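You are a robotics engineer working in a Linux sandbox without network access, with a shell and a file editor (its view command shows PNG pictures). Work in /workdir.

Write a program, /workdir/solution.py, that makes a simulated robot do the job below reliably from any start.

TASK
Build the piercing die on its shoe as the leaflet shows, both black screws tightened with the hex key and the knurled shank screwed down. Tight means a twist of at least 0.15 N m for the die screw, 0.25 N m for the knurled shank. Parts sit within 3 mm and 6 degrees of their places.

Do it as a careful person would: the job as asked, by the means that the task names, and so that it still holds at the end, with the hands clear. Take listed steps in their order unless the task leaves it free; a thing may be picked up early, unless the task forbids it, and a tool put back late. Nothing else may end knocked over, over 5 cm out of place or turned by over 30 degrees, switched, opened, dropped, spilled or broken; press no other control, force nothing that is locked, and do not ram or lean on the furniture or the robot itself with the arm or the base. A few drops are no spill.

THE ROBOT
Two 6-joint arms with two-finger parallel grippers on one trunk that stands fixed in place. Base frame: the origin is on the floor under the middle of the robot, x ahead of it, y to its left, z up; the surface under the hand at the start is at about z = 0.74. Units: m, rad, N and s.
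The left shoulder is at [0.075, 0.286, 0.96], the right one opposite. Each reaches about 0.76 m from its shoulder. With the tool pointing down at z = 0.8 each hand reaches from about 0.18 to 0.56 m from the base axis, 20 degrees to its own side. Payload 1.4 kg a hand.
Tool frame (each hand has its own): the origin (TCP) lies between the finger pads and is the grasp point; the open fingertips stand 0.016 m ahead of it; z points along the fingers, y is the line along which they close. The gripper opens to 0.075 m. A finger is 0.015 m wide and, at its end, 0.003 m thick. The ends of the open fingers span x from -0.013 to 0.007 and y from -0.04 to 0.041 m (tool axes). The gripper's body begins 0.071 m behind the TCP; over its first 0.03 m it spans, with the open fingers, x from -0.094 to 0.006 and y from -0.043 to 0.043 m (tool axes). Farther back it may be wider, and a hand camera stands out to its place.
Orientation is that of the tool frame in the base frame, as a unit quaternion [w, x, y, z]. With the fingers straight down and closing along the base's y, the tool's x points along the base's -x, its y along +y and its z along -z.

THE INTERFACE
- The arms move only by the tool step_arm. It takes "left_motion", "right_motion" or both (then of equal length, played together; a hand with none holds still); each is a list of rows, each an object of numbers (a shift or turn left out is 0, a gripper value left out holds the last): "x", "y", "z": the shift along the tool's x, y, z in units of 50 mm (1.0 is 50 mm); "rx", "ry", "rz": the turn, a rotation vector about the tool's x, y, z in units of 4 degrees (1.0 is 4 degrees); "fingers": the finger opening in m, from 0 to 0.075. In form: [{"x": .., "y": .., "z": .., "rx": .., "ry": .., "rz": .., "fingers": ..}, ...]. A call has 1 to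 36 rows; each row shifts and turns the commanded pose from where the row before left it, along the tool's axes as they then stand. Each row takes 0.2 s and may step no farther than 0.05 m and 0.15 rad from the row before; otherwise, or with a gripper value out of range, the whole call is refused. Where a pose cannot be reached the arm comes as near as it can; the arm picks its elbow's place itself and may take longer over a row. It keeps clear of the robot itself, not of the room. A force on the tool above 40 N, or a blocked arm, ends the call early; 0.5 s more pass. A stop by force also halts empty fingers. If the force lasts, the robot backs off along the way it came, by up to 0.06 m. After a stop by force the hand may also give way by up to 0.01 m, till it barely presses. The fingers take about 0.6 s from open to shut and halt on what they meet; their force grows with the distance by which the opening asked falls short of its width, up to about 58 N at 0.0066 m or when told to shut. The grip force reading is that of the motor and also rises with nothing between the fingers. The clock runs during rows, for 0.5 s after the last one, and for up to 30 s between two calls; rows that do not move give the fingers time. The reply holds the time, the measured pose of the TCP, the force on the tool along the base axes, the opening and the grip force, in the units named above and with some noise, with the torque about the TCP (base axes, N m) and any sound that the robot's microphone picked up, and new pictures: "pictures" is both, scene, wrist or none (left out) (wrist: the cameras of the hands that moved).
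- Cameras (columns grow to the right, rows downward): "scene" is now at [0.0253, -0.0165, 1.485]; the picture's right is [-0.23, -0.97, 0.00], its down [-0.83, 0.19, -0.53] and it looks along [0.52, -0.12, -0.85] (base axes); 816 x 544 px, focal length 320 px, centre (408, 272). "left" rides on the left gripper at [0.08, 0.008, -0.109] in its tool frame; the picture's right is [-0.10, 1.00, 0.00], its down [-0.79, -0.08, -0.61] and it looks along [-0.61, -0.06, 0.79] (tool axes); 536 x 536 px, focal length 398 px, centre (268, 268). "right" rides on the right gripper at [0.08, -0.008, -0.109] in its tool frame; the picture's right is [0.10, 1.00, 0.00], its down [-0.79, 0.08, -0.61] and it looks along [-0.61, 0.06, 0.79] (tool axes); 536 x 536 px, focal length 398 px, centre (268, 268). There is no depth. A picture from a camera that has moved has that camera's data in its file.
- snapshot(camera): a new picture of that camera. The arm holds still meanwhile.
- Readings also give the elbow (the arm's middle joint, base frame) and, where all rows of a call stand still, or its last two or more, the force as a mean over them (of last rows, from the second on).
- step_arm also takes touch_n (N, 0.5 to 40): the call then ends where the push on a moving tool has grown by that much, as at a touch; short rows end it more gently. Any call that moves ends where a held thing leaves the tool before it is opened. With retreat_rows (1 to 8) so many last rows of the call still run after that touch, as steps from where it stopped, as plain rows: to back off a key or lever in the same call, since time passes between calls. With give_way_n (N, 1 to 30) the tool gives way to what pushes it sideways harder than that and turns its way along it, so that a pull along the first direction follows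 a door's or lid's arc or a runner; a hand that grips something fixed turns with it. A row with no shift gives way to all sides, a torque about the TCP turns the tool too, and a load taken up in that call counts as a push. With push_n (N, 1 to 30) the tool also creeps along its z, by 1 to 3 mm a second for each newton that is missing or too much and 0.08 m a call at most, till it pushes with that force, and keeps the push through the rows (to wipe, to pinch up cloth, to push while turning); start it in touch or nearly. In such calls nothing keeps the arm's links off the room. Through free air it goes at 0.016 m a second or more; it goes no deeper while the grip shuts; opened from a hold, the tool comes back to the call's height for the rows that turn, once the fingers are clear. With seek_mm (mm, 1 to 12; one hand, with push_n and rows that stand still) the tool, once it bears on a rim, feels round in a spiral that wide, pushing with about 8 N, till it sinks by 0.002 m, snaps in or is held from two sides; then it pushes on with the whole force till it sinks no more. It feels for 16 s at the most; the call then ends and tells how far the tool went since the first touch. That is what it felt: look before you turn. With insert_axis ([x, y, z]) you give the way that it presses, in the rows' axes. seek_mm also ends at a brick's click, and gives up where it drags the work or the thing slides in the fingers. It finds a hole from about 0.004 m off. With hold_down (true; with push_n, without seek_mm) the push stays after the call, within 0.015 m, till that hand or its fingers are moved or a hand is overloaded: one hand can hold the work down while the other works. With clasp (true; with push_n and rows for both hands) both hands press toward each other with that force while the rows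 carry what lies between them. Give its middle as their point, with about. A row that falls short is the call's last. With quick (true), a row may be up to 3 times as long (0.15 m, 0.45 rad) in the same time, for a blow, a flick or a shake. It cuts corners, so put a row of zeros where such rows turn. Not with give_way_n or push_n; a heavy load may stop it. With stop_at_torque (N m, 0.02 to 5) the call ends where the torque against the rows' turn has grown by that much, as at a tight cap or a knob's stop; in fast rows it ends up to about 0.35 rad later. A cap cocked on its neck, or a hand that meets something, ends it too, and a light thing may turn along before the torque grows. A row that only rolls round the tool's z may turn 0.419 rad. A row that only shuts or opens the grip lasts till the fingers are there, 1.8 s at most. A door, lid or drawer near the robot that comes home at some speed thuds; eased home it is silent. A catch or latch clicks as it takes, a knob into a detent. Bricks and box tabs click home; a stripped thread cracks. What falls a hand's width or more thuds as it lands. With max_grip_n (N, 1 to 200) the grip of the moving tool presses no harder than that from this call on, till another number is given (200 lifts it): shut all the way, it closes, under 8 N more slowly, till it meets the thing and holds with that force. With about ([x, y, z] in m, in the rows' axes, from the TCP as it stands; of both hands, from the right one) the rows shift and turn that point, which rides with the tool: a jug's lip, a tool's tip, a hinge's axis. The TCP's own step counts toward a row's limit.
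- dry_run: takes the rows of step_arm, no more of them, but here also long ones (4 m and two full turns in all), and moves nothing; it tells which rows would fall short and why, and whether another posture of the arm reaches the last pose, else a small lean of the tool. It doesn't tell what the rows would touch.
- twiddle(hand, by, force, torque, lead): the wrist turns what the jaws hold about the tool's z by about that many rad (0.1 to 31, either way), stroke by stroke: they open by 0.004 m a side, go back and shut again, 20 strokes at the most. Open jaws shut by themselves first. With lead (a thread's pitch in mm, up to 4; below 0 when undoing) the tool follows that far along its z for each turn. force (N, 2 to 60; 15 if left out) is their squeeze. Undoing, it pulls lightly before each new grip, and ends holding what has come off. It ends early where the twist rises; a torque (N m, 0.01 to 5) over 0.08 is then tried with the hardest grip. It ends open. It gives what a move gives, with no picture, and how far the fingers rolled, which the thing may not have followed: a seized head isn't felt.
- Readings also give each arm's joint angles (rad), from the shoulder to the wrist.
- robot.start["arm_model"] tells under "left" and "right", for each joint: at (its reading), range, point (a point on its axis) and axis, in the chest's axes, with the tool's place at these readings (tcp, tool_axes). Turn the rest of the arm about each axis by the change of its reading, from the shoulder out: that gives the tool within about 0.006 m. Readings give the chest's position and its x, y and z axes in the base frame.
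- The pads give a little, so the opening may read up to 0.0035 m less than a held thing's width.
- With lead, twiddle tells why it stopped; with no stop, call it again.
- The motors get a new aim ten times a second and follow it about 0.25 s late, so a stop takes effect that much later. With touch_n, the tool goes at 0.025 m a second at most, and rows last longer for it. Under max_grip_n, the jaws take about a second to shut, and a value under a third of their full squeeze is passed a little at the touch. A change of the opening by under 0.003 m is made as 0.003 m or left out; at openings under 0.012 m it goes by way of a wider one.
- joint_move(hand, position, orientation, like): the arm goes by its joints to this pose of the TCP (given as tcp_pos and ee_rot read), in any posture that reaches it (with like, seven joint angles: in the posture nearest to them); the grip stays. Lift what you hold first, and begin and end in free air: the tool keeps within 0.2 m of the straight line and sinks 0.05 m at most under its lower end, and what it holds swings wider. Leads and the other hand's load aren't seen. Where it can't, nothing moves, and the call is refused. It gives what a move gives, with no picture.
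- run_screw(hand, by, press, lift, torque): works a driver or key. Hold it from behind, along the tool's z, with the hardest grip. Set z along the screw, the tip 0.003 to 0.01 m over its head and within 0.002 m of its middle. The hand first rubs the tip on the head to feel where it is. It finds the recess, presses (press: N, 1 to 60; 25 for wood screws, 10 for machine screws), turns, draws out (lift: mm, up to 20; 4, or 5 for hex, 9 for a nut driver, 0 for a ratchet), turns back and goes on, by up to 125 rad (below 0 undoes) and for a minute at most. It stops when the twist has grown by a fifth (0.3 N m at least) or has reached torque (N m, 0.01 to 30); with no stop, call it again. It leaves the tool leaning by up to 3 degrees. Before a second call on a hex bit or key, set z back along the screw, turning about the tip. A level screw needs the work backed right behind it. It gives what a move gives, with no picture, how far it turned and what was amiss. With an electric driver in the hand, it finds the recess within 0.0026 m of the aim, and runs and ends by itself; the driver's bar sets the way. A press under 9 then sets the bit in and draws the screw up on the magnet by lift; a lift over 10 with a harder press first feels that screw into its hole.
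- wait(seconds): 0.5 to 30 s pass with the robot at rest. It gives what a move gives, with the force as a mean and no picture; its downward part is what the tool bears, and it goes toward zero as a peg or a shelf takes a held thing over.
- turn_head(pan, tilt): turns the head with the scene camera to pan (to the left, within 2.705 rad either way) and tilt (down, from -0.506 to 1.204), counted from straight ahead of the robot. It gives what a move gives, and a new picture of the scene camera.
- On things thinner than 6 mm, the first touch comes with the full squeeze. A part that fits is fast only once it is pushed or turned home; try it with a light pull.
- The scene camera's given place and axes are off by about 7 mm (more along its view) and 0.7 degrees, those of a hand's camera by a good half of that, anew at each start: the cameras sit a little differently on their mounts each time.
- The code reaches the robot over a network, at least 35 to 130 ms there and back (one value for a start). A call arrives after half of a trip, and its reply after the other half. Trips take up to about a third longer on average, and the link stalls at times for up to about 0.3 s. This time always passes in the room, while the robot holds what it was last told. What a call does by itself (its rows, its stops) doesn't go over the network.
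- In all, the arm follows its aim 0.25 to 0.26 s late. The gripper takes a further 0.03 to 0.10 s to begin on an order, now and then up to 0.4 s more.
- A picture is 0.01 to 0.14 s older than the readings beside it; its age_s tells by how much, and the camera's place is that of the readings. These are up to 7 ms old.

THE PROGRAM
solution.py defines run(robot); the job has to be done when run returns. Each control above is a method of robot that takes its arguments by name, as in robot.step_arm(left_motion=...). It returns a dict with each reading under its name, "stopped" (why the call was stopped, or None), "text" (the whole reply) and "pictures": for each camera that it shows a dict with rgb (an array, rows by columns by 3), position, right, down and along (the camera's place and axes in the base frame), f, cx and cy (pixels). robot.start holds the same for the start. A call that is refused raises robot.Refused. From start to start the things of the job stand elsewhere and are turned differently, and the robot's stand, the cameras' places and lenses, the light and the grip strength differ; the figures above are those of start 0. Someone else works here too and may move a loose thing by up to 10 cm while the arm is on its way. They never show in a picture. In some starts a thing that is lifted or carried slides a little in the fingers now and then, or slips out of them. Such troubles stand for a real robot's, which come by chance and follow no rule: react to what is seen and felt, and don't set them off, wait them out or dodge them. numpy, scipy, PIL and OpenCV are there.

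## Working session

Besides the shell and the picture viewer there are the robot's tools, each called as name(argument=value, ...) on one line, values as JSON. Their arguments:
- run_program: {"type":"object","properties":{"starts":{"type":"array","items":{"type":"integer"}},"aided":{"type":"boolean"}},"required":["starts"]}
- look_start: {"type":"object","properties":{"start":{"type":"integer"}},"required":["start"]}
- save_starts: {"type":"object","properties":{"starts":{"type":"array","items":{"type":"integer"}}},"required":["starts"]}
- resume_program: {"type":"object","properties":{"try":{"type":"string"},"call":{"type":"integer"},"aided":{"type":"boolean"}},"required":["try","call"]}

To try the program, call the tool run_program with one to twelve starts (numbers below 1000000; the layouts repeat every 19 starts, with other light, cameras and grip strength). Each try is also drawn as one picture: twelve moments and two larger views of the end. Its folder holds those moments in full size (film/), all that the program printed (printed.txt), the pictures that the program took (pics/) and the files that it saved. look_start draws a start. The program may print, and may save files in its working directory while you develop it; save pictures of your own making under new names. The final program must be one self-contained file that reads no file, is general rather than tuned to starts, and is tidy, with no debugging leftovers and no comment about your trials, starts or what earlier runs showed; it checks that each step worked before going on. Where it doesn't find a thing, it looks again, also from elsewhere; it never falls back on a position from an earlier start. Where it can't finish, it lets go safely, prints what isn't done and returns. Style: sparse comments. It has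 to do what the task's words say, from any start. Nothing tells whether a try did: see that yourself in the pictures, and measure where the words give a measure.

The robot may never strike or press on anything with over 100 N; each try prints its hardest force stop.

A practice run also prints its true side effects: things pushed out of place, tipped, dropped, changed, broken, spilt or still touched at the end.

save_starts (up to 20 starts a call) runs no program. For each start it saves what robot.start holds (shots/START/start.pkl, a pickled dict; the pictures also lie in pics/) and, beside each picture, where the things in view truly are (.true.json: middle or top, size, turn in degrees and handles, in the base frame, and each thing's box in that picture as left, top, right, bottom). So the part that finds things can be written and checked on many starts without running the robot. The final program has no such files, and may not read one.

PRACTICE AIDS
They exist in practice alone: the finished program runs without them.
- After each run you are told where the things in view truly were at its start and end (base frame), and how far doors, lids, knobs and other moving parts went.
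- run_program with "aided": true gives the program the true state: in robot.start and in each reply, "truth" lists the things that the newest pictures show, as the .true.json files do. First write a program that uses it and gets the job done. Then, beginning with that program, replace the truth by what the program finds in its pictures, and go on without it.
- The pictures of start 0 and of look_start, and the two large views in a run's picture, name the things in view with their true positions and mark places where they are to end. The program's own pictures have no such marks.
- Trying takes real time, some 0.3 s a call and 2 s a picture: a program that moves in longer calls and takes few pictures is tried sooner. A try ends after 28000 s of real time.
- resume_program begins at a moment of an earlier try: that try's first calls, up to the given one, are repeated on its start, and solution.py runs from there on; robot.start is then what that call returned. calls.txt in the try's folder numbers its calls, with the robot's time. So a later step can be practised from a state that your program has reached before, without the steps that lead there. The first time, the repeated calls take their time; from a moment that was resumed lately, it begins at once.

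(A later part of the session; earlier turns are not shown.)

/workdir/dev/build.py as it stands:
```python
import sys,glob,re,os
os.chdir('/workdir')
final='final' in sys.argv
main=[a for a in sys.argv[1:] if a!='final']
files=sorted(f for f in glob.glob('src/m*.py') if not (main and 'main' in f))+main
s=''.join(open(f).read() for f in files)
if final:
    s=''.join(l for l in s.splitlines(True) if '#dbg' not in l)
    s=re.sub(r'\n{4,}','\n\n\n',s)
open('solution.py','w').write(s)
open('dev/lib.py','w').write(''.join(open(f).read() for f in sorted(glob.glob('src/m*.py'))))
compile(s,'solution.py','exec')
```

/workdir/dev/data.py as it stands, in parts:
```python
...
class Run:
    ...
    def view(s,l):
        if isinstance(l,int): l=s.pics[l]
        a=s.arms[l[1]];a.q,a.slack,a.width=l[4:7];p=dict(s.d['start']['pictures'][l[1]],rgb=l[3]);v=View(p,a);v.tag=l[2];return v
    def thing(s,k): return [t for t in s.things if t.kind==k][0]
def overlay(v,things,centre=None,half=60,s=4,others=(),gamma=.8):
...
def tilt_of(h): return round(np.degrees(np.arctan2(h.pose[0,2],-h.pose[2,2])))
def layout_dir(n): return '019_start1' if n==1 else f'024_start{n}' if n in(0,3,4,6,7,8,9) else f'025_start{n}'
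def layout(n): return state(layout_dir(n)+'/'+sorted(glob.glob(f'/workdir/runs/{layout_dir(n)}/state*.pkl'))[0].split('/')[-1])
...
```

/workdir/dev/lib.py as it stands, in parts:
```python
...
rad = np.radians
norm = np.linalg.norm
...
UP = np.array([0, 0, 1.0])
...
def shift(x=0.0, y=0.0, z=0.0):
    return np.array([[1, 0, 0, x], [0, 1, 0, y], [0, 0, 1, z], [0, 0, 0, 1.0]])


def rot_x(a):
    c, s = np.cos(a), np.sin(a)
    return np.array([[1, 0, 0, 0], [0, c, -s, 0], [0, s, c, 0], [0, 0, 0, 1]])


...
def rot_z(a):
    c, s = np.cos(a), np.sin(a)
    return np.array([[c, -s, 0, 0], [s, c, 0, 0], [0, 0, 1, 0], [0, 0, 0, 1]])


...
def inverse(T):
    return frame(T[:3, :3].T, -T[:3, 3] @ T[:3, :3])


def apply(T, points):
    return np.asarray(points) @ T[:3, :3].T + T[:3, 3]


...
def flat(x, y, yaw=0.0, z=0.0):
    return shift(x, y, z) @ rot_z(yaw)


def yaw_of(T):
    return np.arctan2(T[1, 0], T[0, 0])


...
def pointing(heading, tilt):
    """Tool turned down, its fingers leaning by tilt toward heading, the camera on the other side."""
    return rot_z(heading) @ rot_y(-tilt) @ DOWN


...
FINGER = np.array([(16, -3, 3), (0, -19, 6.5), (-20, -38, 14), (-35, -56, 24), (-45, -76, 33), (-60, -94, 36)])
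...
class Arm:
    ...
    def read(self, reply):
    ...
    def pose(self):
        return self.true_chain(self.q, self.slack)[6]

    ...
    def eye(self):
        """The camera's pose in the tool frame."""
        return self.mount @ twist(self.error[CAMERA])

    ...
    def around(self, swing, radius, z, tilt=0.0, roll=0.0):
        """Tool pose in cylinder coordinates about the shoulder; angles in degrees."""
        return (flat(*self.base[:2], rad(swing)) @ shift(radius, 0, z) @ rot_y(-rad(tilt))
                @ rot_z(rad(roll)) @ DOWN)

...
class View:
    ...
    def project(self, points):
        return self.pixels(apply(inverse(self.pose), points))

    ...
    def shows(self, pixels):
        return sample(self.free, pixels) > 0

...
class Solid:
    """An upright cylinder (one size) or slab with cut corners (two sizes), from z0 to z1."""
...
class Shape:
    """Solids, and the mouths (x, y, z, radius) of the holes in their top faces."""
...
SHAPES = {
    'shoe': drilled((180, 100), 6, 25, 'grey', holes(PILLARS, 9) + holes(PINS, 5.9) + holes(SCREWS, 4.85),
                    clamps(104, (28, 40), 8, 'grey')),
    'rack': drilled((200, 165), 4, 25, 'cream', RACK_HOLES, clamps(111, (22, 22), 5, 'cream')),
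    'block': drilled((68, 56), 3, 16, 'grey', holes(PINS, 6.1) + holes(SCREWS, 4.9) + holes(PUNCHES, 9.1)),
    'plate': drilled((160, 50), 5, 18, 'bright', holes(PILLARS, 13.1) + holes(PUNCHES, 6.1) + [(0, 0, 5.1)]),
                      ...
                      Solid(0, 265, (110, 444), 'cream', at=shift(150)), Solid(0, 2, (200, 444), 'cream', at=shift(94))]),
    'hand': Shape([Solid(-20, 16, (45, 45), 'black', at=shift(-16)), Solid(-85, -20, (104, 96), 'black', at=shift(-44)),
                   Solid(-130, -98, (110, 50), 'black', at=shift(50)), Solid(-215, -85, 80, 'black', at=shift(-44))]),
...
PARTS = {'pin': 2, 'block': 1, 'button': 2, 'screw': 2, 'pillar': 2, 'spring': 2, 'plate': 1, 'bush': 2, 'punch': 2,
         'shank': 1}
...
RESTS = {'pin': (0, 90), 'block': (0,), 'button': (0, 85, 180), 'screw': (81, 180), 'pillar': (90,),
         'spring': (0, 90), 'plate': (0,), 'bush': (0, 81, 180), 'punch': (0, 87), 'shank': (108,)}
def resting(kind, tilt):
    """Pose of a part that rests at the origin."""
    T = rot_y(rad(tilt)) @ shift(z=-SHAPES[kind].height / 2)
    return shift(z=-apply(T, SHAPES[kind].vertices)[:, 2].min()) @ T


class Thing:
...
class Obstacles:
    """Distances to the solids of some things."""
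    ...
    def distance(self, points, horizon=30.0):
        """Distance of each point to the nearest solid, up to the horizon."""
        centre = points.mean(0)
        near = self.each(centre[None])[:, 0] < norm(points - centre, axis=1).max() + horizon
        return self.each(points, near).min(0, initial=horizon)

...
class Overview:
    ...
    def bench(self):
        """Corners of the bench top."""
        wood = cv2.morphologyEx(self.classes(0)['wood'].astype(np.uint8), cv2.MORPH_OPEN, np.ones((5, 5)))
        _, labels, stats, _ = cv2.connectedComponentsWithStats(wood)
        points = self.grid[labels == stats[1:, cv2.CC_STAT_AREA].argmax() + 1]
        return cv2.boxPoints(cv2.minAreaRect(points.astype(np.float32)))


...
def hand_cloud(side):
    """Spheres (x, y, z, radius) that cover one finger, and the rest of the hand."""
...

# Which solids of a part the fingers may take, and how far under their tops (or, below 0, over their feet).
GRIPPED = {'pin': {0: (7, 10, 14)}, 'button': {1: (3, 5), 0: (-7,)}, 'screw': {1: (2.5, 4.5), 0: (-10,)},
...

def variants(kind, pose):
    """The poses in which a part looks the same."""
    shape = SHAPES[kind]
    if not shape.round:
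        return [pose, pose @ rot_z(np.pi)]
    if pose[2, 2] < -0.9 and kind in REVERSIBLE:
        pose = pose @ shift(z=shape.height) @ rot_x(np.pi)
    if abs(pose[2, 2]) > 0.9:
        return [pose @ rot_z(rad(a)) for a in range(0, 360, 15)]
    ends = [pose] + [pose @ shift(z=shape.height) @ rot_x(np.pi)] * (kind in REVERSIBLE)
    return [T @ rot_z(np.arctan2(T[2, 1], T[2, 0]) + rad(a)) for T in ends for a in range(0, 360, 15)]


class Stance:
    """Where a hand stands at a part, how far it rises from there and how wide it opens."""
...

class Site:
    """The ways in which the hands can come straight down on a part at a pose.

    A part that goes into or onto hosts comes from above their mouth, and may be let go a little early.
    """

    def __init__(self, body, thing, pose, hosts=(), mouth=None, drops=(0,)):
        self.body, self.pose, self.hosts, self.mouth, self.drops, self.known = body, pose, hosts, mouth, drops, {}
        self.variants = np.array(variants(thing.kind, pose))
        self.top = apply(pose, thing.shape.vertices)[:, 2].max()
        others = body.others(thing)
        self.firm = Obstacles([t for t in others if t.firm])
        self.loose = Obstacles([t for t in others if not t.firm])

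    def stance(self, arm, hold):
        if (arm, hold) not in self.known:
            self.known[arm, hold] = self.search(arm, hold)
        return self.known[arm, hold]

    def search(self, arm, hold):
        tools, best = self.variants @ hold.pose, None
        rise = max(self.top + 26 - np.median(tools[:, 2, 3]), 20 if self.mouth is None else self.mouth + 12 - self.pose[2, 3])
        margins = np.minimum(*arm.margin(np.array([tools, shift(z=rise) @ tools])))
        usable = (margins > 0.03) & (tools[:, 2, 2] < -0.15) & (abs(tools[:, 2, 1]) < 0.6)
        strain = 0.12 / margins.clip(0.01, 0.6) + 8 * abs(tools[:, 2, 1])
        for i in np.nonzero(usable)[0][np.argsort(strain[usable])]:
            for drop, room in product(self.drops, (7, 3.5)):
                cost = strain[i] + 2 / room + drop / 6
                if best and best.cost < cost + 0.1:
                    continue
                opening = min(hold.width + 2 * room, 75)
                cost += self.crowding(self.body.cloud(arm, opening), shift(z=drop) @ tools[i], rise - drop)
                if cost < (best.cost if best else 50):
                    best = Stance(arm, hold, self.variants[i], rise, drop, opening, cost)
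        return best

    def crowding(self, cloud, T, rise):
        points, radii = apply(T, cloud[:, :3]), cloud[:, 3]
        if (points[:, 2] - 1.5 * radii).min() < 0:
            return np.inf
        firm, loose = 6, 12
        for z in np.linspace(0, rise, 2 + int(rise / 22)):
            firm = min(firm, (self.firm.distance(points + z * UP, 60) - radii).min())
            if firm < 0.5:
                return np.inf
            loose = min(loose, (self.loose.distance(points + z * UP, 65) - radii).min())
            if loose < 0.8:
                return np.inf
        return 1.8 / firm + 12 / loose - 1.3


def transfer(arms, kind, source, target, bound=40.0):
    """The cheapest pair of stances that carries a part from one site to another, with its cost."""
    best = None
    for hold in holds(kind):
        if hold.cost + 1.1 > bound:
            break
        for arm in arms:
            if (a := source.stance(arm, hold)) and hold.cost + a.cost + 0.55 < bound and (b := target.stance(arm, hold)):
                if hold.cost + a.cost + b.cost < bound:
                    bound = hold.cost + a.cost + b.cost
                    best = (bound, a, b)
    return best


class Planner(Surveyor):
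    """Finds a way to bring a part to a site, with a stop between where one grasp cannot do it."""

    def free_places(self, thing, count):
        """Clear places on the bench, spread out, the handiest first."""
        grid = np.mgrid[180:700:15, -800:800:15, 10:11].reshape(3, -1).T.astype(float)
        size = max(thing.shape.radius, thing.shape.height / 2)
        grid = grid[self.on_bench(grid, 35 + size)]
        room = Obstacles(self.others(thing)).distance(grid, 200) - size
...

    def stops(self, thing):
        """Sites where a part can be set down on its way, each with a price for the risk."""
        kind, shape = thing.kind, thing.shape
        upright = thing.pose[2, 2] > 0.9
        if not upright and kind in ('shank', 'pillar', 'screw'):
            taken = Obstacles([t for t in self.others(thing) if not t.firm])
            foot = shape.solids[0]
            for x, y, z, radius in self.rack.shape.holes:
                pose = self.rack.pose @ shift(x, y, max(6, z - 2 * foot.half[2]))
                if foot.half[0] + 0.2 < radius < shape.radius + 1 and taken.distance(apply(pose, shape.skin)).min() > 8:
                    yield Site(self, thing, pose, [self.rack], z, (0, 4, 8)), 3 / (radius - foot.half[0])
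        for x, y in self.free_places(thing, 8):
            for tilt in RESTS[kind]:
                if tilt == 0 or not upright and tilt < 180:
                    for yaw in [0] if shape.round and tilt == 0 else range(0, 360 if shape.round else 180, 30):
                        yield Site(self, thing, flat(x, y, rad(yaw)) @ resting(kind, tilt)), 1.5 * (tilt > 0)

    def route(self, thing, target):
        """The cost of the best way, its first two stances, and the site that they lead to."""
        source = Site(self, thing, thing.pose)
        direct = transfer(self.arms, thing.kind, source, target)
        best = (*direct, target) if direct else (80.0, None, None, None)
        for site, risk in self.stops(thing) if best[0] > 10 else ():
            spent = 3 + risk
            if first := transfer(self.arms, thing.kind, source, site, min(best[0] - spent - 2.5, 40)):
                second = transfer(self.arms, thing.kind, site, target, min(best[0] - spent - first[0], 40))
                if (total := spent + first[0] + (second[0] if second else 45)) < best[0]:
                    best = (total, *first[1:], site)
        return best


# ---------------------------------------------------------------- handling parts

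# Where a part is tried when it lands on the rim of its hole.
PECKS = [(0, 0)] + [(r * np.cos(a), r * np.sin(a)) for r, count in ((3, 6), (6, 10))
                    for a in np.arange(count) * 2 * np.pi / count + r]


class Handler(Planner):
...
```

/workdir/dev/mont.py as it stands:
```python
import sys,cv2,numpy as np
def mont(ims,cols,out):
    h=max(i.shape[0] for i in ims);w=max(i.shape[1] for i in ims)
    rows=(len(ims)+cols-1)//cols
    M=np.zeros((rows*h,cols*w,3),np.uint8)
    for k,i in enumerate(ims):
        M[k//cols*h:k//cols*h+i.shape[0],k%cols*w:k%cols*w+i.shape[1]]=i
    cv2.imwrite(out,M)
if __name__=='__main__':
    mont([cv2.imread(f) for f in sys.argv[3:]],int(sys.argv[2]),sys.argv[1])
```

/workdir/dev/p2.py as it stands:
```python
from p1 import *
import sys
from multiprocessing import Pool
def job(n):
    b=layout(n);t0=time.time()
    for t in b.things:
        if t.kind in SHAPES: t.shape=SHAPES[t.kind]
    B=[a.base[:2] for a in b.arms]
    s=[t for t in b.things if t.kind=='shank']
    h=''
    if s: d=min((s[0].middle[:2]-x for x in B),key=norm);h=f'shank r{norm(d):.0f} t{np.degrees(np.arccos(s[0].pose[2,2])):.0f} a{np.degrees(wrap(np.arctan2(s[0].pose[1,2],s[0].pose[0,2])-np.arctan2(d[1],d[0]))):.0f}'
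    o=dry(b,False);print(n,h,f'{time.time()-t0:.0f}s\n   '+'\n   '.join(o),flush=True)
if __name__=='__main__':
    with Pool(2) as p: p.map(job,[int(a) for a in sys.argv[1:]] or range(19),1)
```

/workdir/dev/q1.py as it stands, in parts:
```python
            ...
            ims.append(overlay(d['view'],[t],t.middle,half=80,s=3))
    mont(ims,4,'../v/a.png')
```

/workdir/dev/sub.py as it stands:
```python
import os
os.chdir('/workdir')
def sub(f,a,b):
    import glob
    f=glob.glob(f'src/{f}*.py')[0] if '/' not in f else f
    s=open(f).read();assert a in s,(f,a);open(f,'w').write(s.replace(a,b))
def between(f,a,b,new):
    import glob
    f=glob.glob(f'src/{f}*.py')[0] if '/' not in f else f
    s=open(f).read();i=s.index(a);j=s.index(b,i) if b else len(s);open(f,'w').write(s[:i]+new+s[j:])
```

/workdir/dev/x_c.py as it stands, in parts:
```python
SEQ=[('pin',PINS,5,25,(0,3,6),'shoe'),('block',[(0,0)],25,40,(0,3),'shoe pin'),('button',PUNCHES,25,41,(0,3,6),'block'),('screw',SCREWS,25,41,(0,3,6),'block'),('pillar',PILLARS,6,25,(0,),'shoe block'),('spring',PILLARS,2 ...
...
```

```bash
cd /workdir && export OMP_NUM_THREADS=1 OPENBLAS_NUM_THREADS=1 && PYTHONPATH=dev python - <<'E'
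from sub import *
between('m7',"# Which solids","def variants",'''# Which solids of a part the fingers may take, and how far under their tops.
GRIPPED = {'pin': {0: (7, 10, 14)}, 'button': {1: (3, 5), 0: (9,)}, 'screw': {1: (2.5, 4.5), 0: (12,)},
           'pillar': {0: (18, 35, 55)}, 'spring': {0: (10, 18)}, 'bush': {1: (3, 5), 0: (10,)},
           'punch': {1: (4, 6), 0: (15,)}, 'shank': {2: (10, 18), 1: (5,)}, 'block': {0: (6, 8)}, 'plate': {0: (8, 10)}}
PINCHES = ((4, 14), (3, 13), (1.5, 11), (0, 8), (-3, 3))


def on_pads(points):
    x, z = points[:, 0], points[:, 2]
    return (x < 6) & (z < 15) & (z > -12) & (x > np.interp(-z, -FINGER[:, 0], FINGER[:, 1]) + 1)


class Hold:
    """A way to hold a part: the tool's pose in the part's frame, and the width between the fingers."""

    def __init__(self, pose, width, cost):
        self.pose, self.width, self.cost = pose, width, cost


@cache
def holds(kind):
    shape, found = SHAPES[kind], []
    itself = Obstacles([Thing(kind, np.eye(4))])
    finger, hand = hand_cloud(0)
    for index, depths in GRIPPED[kind].items():
        solid = shape.solids[index]
        middle, half = solid.pose[2, 3], solid.half
        ways = [(0, 2 * half[1], 0)] + [(np.pi / 2, 2 * half[0], 2)] * (kind == 'block')
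        span = np.arange(0.25 - half[2], half[2], 0.5)
        face = np.array(list(product([0] if solid.round else (-6, -3, 0, 3, 6), [0], middle + span)))
        tilts = range(-160, 161, 8) if solid.round else range(-64, 65, 8)
        for (turn, width, extra), tilt, depth, (x, z) in product(ways, tilts, depths, PINCHES):
            T = rot_z(turn) @ shift(z=middle + half[2] - depth) @ pointing(0, rad(tilt)) @ shift(-x, 0, -z)
            contact = on_pads(apply(inverse(T), apply(rot_z(turn), face))).mean() * 2 * half[2]
            cloud = np.vstack([finger + (0, width / 2 + 3, 0, 0), hand])
            if contact > 4 and (itself.distance(apply(T, cloud[:, :3]), 70) - cloud[:, 3]).min() > 1:
                found.append(Hold(T, width, extra + 14 / min(contact, 20) + max(z - 11, 0) ** 2 / 6))
    if shape.round and shape.height < 66:
        for side, (x, z) in product((-1, 1), PINCHES[:4]):
            T = shift(z=shape.height / 2) @ rot_x(side * np.pi / 2) @ shift(-x, 0, -z)
            found.append(Hold(T, shape.height, 4 + z / 4))
    return found


''')
between('m7',"class Site","    def crowding",'''class Site:
    """The ways in which the hands can come straight down on a part at a pose.

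    A part that goes into or onto hosts comes from above their mouth, and may be let go a little early.
    """

    def __init__(self, body, thing, pose, hosts=(), mouth=None, drops=(0,)):
        self.body, self.pose, self.hosts, self.mouth, self.drops, self.known = body, pose, hosts, mouth, drops, {}
        self.holds, self.variants = holds(thing.kind), np.array(variants(thing.kind, pose))
        others = body.others(thing)
        self.firm = Obstacles([t for t in others if t.firm])
        self.loose = Obstacles([t for t in others if not t.firm])
        self.tools = tools = self.variants @ np.array([hold.pose for hold in self.holds])[:, None]
        top = apply(pose, thing.shape.vertices)[:, 2].max()
        self.rises = np.maximum(top + 26 - tools[..., 2, 3], 20 if mouth is None else mouth + 12 - pose[2, 3])
        tilt, lean = np.arccos(-tools[..., 2, 2].clip(-1, 1)), abs(tools[..., 2, 1])
        usable = (tilt < 1.45) & (lean < 0.6)
        ends = np.array([tools[usable]] * 2)
        ends[1, :, 2, 3] += self.rises[usable]
        self.strain = {}
        for arm in body.arms:
            margin = np.zeros(usable.shape)
            margin[usable] = arm.margin(ends).min(0)
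            self.strain[arm] = np.where(margin > 0.03, 0.12 / margin.clip(0.01, 0.6) + 1.35 * tilt ** 2 + 8 * lean, np.inf)

    def stance(self, arm, index):
        if (arm, index) not in self.known:
            self.known[arm, index] = self.search(arm, index)
        return self.known[arm, index]

    def search(self, arm, index):
        hold, strain, best = self.holds[index], self.strain[arm][index], None
        for i in np.argsort(strain)[:np.isfinite(strain).sum()]:
            for drop, room in product(self.drops, (7, 3.5)):
                cost = strain[i] + 2 / room + drop / 6
                if best and best.cost < cost + 0.1:
                    continue
                opening, rise = min(hold.width + 2 * room, 75), self.rises[index, i]
                cost += self.crowding(self.body.cloud(arm, opening), shift(z=drop) @ self.tools[index, i], rise - drop)
                if cost < (best.cost if best else 50):
                    best = Stance(arm, hold, self.variants[i], rise, drop, opening, cost)
        return best

''')
between('m7',"def transfer","class Planner",'''def transfer(source, target, bound=40.0):
    """The cheapest pair of stances that carries a part from one site to another, with its cost."""
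    arms, best = list(source.strain), None
    least = np.array([source.strain[arm].min(1) + target.strain[arm].min(1) for arm in arms])
    least += [hold.cost + 0.7 for hold in source.holds]
    for side, index in zip(*np.unravel_index(np.argsort(least, None), least.shape)):
        if least[side, index] > bound:
            break
        if (a := source.stance(arms[side], index)) and (b := target.stance(arms[side], index)):
            if a.hold.cost + a.cost + b.cost < bound:
                bound = a.hold.cost + a.cost + b.cost
                best = (bound, a, b)
    return best


''')
sub('m7',"transfer(self.arms, thing.kind, ","transfer(")
E
python dev/build.py dev/x_common.py dev/x_c.py && cd dev && timeout 570 python p2.py
```

```text
0 shank r389 t108 a151 10s
   screw l c12.0 a-80 (1.8,0.9,0.5) drop0 2s from [379.  70.   6.] VIA [357.  18.   4.] 0.2
1 shank r624 t108 a115 11s
   screw r c12.2 a-56 (1.8,0.7,0.7) drop0 2s from [589. -98.   6.] VIA [292. 112.   4.] 0.2
2 shank r220 t108 a-42 13s
   screw r c12.1 a-96 (1.8,0.6,0.6) drop0 2s from [220. -60.   6.] VIA [ 360. -201.    4.] 0.2
   punch NO WAY [ 798.51 -558.21    6.19]
3 shank r495 t108 a135 12s
   screw r c12.1 a96 (2.0,0.6,0.6) drop0 1s from [518. -62.   6.] VIA [ 292. -122.    4.] 0.2
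4 shank r295 t108 a59 11s
   screw l c11.6 a88 (1.8,0.5,0.5) drop0 1s from [344. -38.   6.] VIA [278.   7.   4.] 0.2
   screw l c12.2 a104 (1.8,0.7,0.7) drop0 1s from [534.  25.   6.] VIA [360. 341.   4.] 0.2
   bush NO WAY [ 753.68 -399.72   13.5 ]
5 shank r518 t108 a23 12s
   screw l c11.6 a88 (1.8,0.5,0.5) drop0 1s from [508. 164.   6.] VIA [233. -38.   4.] 0.2
   shank l c9.7 a80 (1.5,5.1,3.1) drop0 0s
6 shank r406 t0 a24 5s
   
7 shank r451 t108 a168 8s
   screw l c11.8 a88 (1.8,0.7,0.5) drop0 1s from [314. 241.   6.] VIA [285.  -6.   4.] 0.2
8 shank r595 t108 a-33 8s
   shank l c12.2 a136 (1.4,1.1,0.8) drop0 1s from [611.  75.  19.] VIA [315.  96.  29.] -0.3
9 shank r363 t108 a37 8s
   screw l c12.0 a104 (1.8,0.7,0.7) drop0 1s from [550.  82.   6.] VIA [337.  82.   4.] 0.2
   screw l c11.7 a-80 (1.8,0.5,0.5) drop0 1s from [352. 344.   6.] VIA [330. 206.   4.] 0.2
10 shank r617 t108 a160 8s
   screw l c23.3 a-40 (4.6,8.5,1.2) drop0 1s from [685. 147.   6.] VIA [367. 328.   4.] 0.2
   shank l c11.9 a-72 (1.0,1.0,1.0) drop0 1s from [632.  67.  19.] VIA [386. -35.  29.] -0.3
12 shank r588 t108 a62 4s
   button NO WAY [ 671.52 -506.7    12.5 ]
   screw r c12.6 a-40 (4.6,6.0,2.0) drop3 1s
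11 shank r290 t108 a-24 12s
   pin NO WAY [ 471.21 -155.81    5.  ]
   screw l c12.4 a-72 (2.1,0.6,0.5) drop0 1s from [ 332. -114.    6.] VIA [314.  25.   4.] 0.2
   shank r c9.8 a80 (1.5,5.1,3.3) drop0 0s
13 shank r423 t108 a96 5s
   screw l c12.2 a-96 (1.8,0.9,0.6) drop0 1s from [588. 158.   6.] VIA [352. 172.   4.] 0.2
15 shank r596 t108 a-26 8s
   screw l c11.7 a88 (1.8,0.5,0.5) drop0 1s from [348. 266.   6.] VIA [330. 249.   4.] 0.2
   shank NO WAY [607.48 -63.45  19.06]
14 shank r347 t108 a-106 10s
   screw l c12.9 a112 (1.8,1.3,1.0) drop0 2s from [575.  -7.   6.] VIA [360. 326.   4.] 0.2
17 shank r330 t108 a17 10s
   
16 shank r771 t108 a-43 13s
   screw NO WAY [205.08 402.74  14.5 ]
   screw l c14.0 a-96 (1.8,1.6,0.7) drop0 1s from [403. 368.   6.] VIA [263. -77.   4.] 0.2
   pillar NO WAY [ 167.71 -324.68    8.  ]
   punch NO WAY [ 157.75 -141.1     6.19]
   shank NO WAY [ 828.91 -357.54   19.06]
18 shank r589 t108 a102 10s
   screw l c21.0 a180 (7.5,2.6,2.1) drop0 1s from [377.  67.   6.] VIA [300.  -6.   4.] 0.2
```

```bash
cd /workdir/dev && export OMP_NUM_THREADS=1 OPENBLAS_NUM_THREADS=1 && cat > k5.py <<'E'
from data import *
b=layout(4);a=b.arms[1]
for z in (15,30,60):
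  print(z,[(t,max([r for r in range(400,800,2) if a.margin(a.around(-8,r,z,t))>0.0]+[0])) for t in (30,40,48,52,56,60,64,72)])
t=[t for t in b.things if t.kind=='bush'];print([x.middle for x in t],a.error)
r=Run(layout_dir(4));print([(x['name'],x['centre']) for x in r.truth if 'bush' in x['name']], b.shoe.pose[:3,3])
for n in range(19):
    b=layout(n);print(n,[(t.kind,round(min(norm(t.middle[:2]-a.base[:2]) for a in b.arms))) for t in b.things if t.kind in PARTS and min(norm(t.middle[:2]-a.base[:2]) for a in b.arms)>640],end='; ')
def plan(b,f):
    im=np.full((700,1300,3),255,np.uint8)
    for t in b.things:
        for s in t.shape.solids:
            P=apply(t.pose,s.vertices);h=cv2.convexHull(np.c_[650-P[:,1],850-P[:,0]].astype(np.int32));cv2.polylines(im,[h],True,(0,0,0) if t.firm else (0,0,200),1)
        cv2.putText(im,t.kind,(int(655-t.middle[1]),int(850-t.middle[0])),0,.4,(200,0,0),1)
    cv2.polylines(im,[np.c_[650-b.bench[:,1],850-b.bench[:,0]].astype(np.int32)],True,(0,150,0))
    return im[:, 150:1150]
mont([plan(layout(n),'') for n in (11,15,10,18)],2,'../v/a.png')
E
python k5.py
```

```text
15 [(30, 614), (40, 652), (48, 680), (52, 694), (56, 704), (60, 716), (64, 724), (72, 738)]
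30 [(30, 612), (40, 652), (48, 680), (52, 694), (56, 706), (60, 716), (64, 726), (72, 740)]
60 [(30, 610), (40, 650), (48, 680), (52, 694), (56, 706), (60, 718), (64, 728), (72, 744)]
[array([ 509.62, -293.75,   13.5 ]), array([ 753.68, -399.72,   13.5 ])] [ 0.01  0.01 -0.01 -0.03  0.01  0.01  0.    0.    0.01  0.03  0.   -1.73 -3.23  2.1   0.   -0.01  0.   -0.83 -2.71  2.83 -0.   -0.   -0.01]
[('guide bush', [0.504, -0.299, 0.753]), ('guide bush', [0.748, -0.41, 0.753])] [ 460.72 -105.2     0.  ]
0 []; 1 []; 2 [('punch', 782)]; 3 []; 4 [('spring', 643), ('bush', 701)]; 5 []; 6 [('button', 673)]; 7 []; 8 []; 9 []; 10 [('spring', 690), ('screw', 644)]; 11 []; 12 [('button', 646)]; 13 []; 14 []; 15 []; 16 [('shank', 771)]; 17 []; 18 []; 
```

View /workdir/v/a.png

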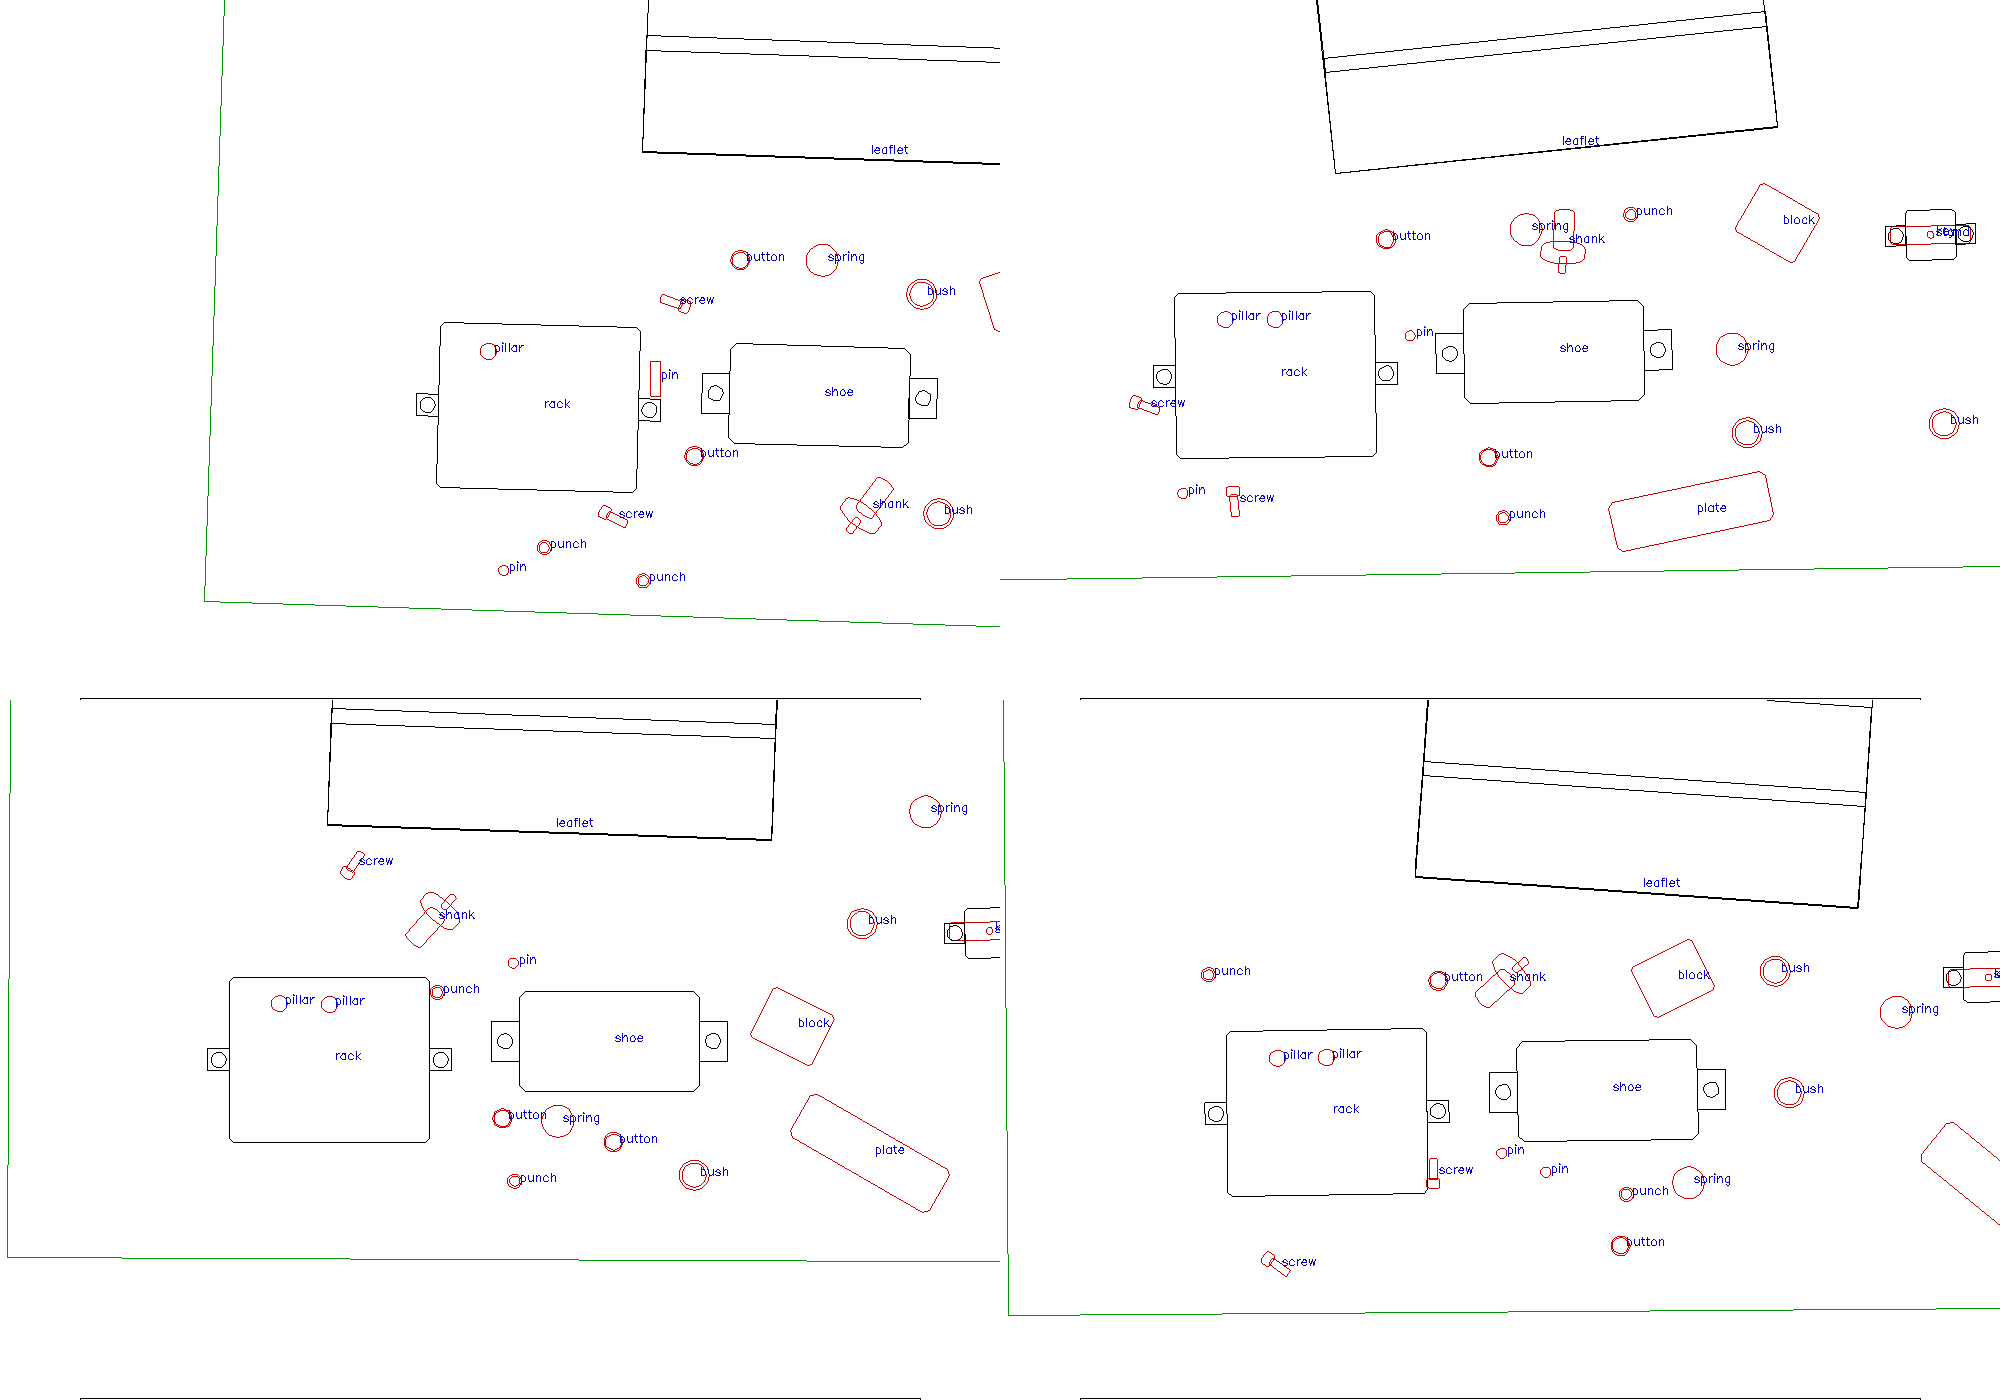

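```bash
cd /workdir && export OMP_NUM_THREADS=1 OPENBLAS_NUM_THREADS=1 && PYTHONPATH=dev python - <<'E'
from sub import *
sub('m7',"tilts = range(-160, 161, 8) if solid.round else range(-64, 65, 8)","tilts = [t for t in (*range(-160, 161, 8), 52, 60) if solid.round or abs(t) < 65]")
sub('m7',"for T in ends for a in range(0, 360, 15)]","for T in ends for a in (*range(0, 360, 15), -7, 7, 173, 187)]")
sub('m7',"product(self.drops, (7, 3.5))","product(self.drops, (7, 3.5, 2))")
sub('m7',"cost = strain[i] + 2 / room + drop / 6","cost = strain[i] + 10 / room ** 2 + drop / 6")
sub('m7',"hold.cost + 0.7 for","hold.cost + 0.5 for")
sub('m7',"margin > 0.03,","margin > 0.015,")
between('m7',"    def crowding","def transfer",'''    def crowding(self, cloud, T, rise):
        points, radii = apply(T, cloud[:, :3]), cloud[:, 3]
        if (points[:, 2] - radii).min() < -0.5:
            return np.inf
        firm, loose = min(6, 6 * ((points[:, 2] + 0.5) / (radii + 0.5)).min() - 5.5), 12
        for z in np.linspace(0, rise, 2 + int(rise / 22)):
            firm = min(firm, (self.firm.distance(points + z * UP, 60) - radii).min())
            if firm < -1.5:
                return np.inf
            loose = min(loose, (self.loose.distance(points + z * UP, 65) - radii).min())
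            if loose < 0.8:
                return np.inf
        return 1.8 / max(firm, 0.5) + 3 * max(0.5 - firm, 0) + 12 / loose - 1.3

    def best_cost(self):
        """The cost of the handiest stance."""
        best = transfer(self, self)
        return best[0] / 2 if best else np.inf


''')
sub('m7',"hosts=(), mouth=None, drops=(0,)):\n        self.body","hosts=(), mouth=None, drops=(0,), others=None):\n        self.body")
sub('m7',"        others = body.others(thing)\n","        others = others or body.others(thing)\n")
sub('m3',"    'hand': Shape(","    'die': Shape([Solid(25, 116, (160, 50), 'grey')]),\n    'hand': Shape(")
between('m7',"    def stops",None,'''    def stops(self, thing):
        """Sites where a part can be set down on its way, each with a price for the risk."""
        kind, shape = thing.kind, thing.shape
        others = self.others(thing) + [Thing('die', self.shoe.pose)]
        upright = thing.pose[2, 2] > 0.9
        if not upright and kind in ('shank', 'pillar', 'screw'):
            taken = Obstacles([t for t in others if not t.firm])
            foot = shape.solids[0]
            for x, y, z, radius in self.rack.shape.holes:
                pose = self.rack.pose @ shift(x, y, max(6, z - 2 * foot.half[2]))
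                if foot.half[0] + 0.2 < radius < foot.half[0] + 2 and taken.distance(apply(pose, shape.skin)).min() > 8:
                    yield Site(self, thing, pose, [self.rack], z, (0, 4, 8), others), 1
        for x, y in self.free_places(thing, 6):
            for tilt in RESTS[kind]:
                if tilt == 0 or not upright and tilt < 180:
                    for yaw in [0] if shape.round and tilt == 0 else range(0, 360 if shape.round else 180, 45):
                        yield Site(self, thing, flat(x, y, rad(yaw)) @ resting(kind, tilt), others=others), 1.5 * (tilt > 0)

    def route(self, thing, target, direct=True):
        """The cost of the best way, its first two stances, and the site that they lead to."""
        source = Site(self, thing, thing.pose)
        way = direct and transfer(source, target)
        best = (*way, target) if way else (90.0, None, None, None)
        floor = source.best_cost() + target.best_cost() + 5
        for site, risk in self.stops(thing) if best[0] > floor else ():
            spent = 3 + risk
            if first := transfer(source, site, min(best[0] - spent - 2.5, 40)):
                second = transfer(site, target, min(best[0] - spent - first[0], 40))
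                if (total := spent + first[0] + (second[0] if second else 45)) < best[0]:
                    best = (total, *first[1:], site)
        return best

    def cut_off(self, thing):
        """Whether the growing die would get between the hands and a part."""
        others = [t for t in self.others(thing) if t.firm]
        return (Site(self, thing, thing.pose, others=others + [Thing('die', self.shoe.pose)]).best_cost()
                > Site(self, thing, thing.pose, others=others).best_cost() + 2.5)
''')
s=open('dev/p1.py').read()
s=s.replace("  out=[]\n","""  out=[]
  for kind,places,z,mouth,drops in SEQ[5:]:
    for t in [t for t in b.things if t.kind==kind]:
        if b.cut_off(t):
            c,s,d,site=b.route(t,Site(b,t,b.shoe.pose@shift(*places[0],z),[b.shoe],mouth,drops),False)
            out.append(f'EARLY {kind} {c:.1f} {t.middle.round()} {site and site.pose[:3,3].round()}')
            if s: t.pose=site.pose
""").replace("c>9","c>12.9 or c>9 and site is dst")
open('dev/p1.py','w').write(s)
E
python dev/build.py dev/x_common.py dev/x_c.py && cd dev && timeout 570 python p2.py
```

```text
0 shank r389 t108 a151 29s
   
1 shank r624 t108 a115 35s
   
3 shank r495 t108 a135 35s
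   
2 shank r220 t108 a-42 55s
   punch NO WAY [ 798.51 -558.21    6.19]
4 shank r295 t108 a59 35s
   bush NO WAY [ 753.68 -399.72   13.5 ]
5 shank r518 t108 a23 37s
   shank l c9.5 a80 (1.5,5.0,3.0) drop0 1s
6 shank r406 t0 a24 25s
   
7 shank r451 t108 a168 32s
   
8 shank r595 t108 a-33 36s
   
9 shank r363 t108 a37 28s
   screw l c10.4 a-32 (2.0,2.7,5.7) drop6 2s
10 shank r617 t108 a160 24s
   screw l c23.0 a-40 (4.6,8.5,1.1) drop0 3s from [685. 147.   6.] VIA [ 355. -105.    4.] 0.2
12 shank r588 t108 a62 22s
   button NO WAY [ 671.52 -506.7    12.5 ]
   screw r c12.7 a-40 (4.6,6.2,1.9) drop3 2s
11 shank r290 t108 a-24 37s
   pin r c17.6 a-40 (4.6,11.3,1.7) drop3 8s
   shank r c9.6 a80 (1.5,5.0,3.2) drop0 1s
13 shank r423 t108 a96 24s
   
14 shank r347 t108 a-106 33s
   screw l c12.9 a112 (1.9,1.4,0.9) drop0 3s from [575.  -7.   6.] VIA [360. 326.   4.] 0.2
15 shank r596 t108 a-26 28s
   EARLY shank 19.9 [607. -63.  19.] [ 360. -335.   29.]
16 shank r771 t108 a-43 35s
   screw NO WAY [205.08 402.74  14.5 ]
   screw l c13.4 a-96 (1.8,1.9,0.5) drop0 3s from [403. 368.   6.] VIA [340. -10.   4.] 0.2
   punch NO WAY [ 157.75 -141.1     6.19]
   shank NO WAY [ 828.91 -357.54   19.06]
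17 shank r330 t108 a17 40s
   
18 shank r589 t108 a102 29s
   screw l c21.4 a180 (7.5,2.8,2.3) drop0 2s from [377.  67.   6.] VIA [300.  -6.   4.] 0.2
```

```bash
cd /workdir/dev && export OMP_NUM_THREADS=1 OPENBLAS_NUM_THREADS=1 && cat > k6.py <<'E'
from data import *
b=layout(4);a=b.arms[1]
t=[t for t in b.things if t.kind=='bush'][1]
S=Site(b,t,t.pose)
for i,h in enumerate(S.holds):
    s=S.strain[a][i]
    if np.isfinite(s.min()):
        T=S.tools[i,s.argmin()];c=b.cloud(a,h.width+7);P=apply(T,c[:,:3])
        print(tilt_of(h),h.pose[:3,3],round(s.min(),1),(P[:,2]-c[:,3]).min().round(1),(S.firm.distance(P,60)-c[:,3]).min().round(1),(S.loose.distance(P,60)-c[:,3]).min().round(1))
print(b.key.pose[:3,3],sorted({tilt_of(h) for h in S.holds}))
E
python k6.py
```

```text
56 [-9.37  0.   35.14] 1.7 5.1 -14.3 11.2
56 [-9.1   0.   33.76] 1.7 3.7 -15.0 11.2
56 [-8.28  0.   31.39] 1.7 1.4 -16.6 11.2
56 [-6.63  0.   28.47] 1.7 -1.5 -19.1 11.2
56 [-4.16  0.   23.19] 1.8 -6.8 -21.5 11.2
56 [-9.37  0.   33.14] 1.7 3.1 -15.0 11.2
56 [-9.1   0.   31.76] 1.7 1.7 -15.7 11.2
56 [-8.28  0.   29.39] 1.7 -0.6 -17.3 11.2
56 [-6.63  0.   26.47] 1.7 -3.5 -19.8 11.2
56 [-4.16  0.   21.19] 1.8 -8.8 -21.5 11.2
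64 [-10.83   0.    33.73] 1.9 -16.2 -8.9 11.2
64 [-10.37   0.    32.4 ] 1.9 -17.5 -8.5 11.2
64 [-9.23  0.   30.17] 1.9 -19.8 -8.0 11.2
64 [-7.19  0.   27.51] 1.9 -22.4 -9.1 11.2
64 [-4.01  0.   22.62] 1.9 -27.3 -11.2 11.2
64 [-10.83   0.    31.73] 1.9 -18.2 -8.7 11.2
64 [-10.37   0.    30.4 ] 1.9 -19.5 -8.4 11.2
64 [-9.23  0.   28.17] 1.9 -21.8 -7.3 11.2
64 [-7.19  0.   25.51] 1.9 -24.4 -9.8 11.2
64 [-4.01  0.   20.62] 1.9 -29.3 -11.9 11.2
72 [-12.08   0.    32.13] 2.3 -37.1 -8.0 -3.7
72 [-11.44   0.    30.87] 2.3 -38.4 -7.3 -3.8
72 [-10.     0.    28.83] 2.3 -40.4 -5.7 -3.8
72 [-7.61  0.   26.47] 2.3 -42.8 -6.4 -3.6
72 [-3.78  0.   22.07] 2.3 -47.2 -7.3 -2.8
72 [-12.08   0.    30.13] 2.3 -39.1 -7.6 -3.9
72 [-11.44   0.    28.87] 2.3 -40.4 -6.9 -4.0
72 [-10.     0.    26.83] 2.3 -42.4 -5.3 -3.9
72 [-7.61  0.   24.47] 2.3 -44.8 -7.1 -3.6
72 [-3.78  0.   20.07] 2.3 -49.2 -6.7 -2.8
80 [-13.09   0.    30.37] 2.8 -57.3 -7.2 -3.9
80 [-12.28   0.    29.21] 2.8 -58.5 -6.9 -3.9
80 [-10.57   0.    27.39] 2.8 -60.3 -5.8 -3.8
80 [-7.88  0.   25.39] 2.8 -62.3 -8.1 -3.7
80 [-3.48  0.   21.57] 2.8 -66.1 -8.3 -3.2
80 [-13.09   0.    28.37] 2.8 -59.3 -6.9 -3.8
80 [-12.28   0.    27.21] 2.8 -60.5 -6.9 -3.8
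80 [-10.57   0.    25.39] 2.8 -62.3 -5.6 -3.7
80 [-7.88  0.   23.39] 2.8 -64.3 -7.9 -3.5
80 [-3.48  0.   19.57] 2.8 -68.1 -7.6 -2.8
52 [-8.57  0.   35.77] 4.3 15.8 -20.7 11.2
52 [-8.4   0.   34.37] 4.7 14.4 -20.7 11.2
52 [-8.57  0.   33.77] 4.2 13.8 -20.7 11.2
52 [-8.4   0.   32.37] 4.6 12.4 -20.7 11.2
60 [-10.12   0.    34.46] 1.7 -5.6 -9.2 11.2
60 [-9.76  0.   33.1 ] 1.7 -6.9 -8.7 11.2
60 [-8.78  0.   30.8 ] 1.7 -9.2 -10.1 11.2
60 [-6.93  0.   28.  ] 1.8 -12.0 -12.7 11.2
60 [-4.1  0.  22.9] 1.8 -17.1 -17.1 11.2
60 [-10.12   0.    32.46] 1.7 -7.6 -8.6 11.2
60 [-9.76  0.   31.1 ] 1.7 -8.9 -9.4 11.2
60 [-8.78  0.   28.8 ] 1.7 -11.2 -10.8 11.2
60 [-6.93  0.   26.  ] 1.8 -14.0 -13.4 11.2
60 [-4.1  0.  20.9] 1.8 -19.1 -17.8 11.2
[ 578.12 -484.55    4.31] [-160, -152, -144, -136, -128, -120, -112, -104, -96, -88, -80, -72, -64, -56, -48, -40, -32, -24, -16, -8, 0, 8, 16, 24, 32, 40, 48, 52, 56, 60, 64, 72, 80, 88, 96, 104, 112, 120, 128, 136, 144, 152, 160, 180]
```

```bash
cd /workdir/dev && export OMP_NUM_THREADS=1 OPENBLAS_NUM_THREADS=1 && cat > k6.py <<'E'
from data import *
b=layout(4);r=Run(layout_dir(4))
t=[t for t in b.things if t.kind=='bush'][1]
print(b.leaflet.pose[:3,3],yaw_of(b.leaflet.pose)*57.3,apply(inverse(b.leaflet.pose),t.middle),[x for x in r.truth if x['name']=='leaflet'])
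for x in b.things:
    if x.firm: print(x.kind,Obstacles([x]).distance(t.middle[None],500))
V=[r.view(l) for l in r.pics]
V=[v for v in V if v.shows(v.project(t.middle[None]))[0]]
ims=[overlay(v,[t],s=1) for v in V[:5]]
sc=b.scene.rgb[:,140:676,::-1][:536].copy()
mont(ims+[sc],3,'../v/a.png')
E
python k6.py
```

```text
[ 697. -146.    0.] 0.0 [  56.68 -253.72   13.5 ] []
trunk [500.]
shoe [316.96]
rack [500.]
leaflet [33.74]
stand [162.53]
```

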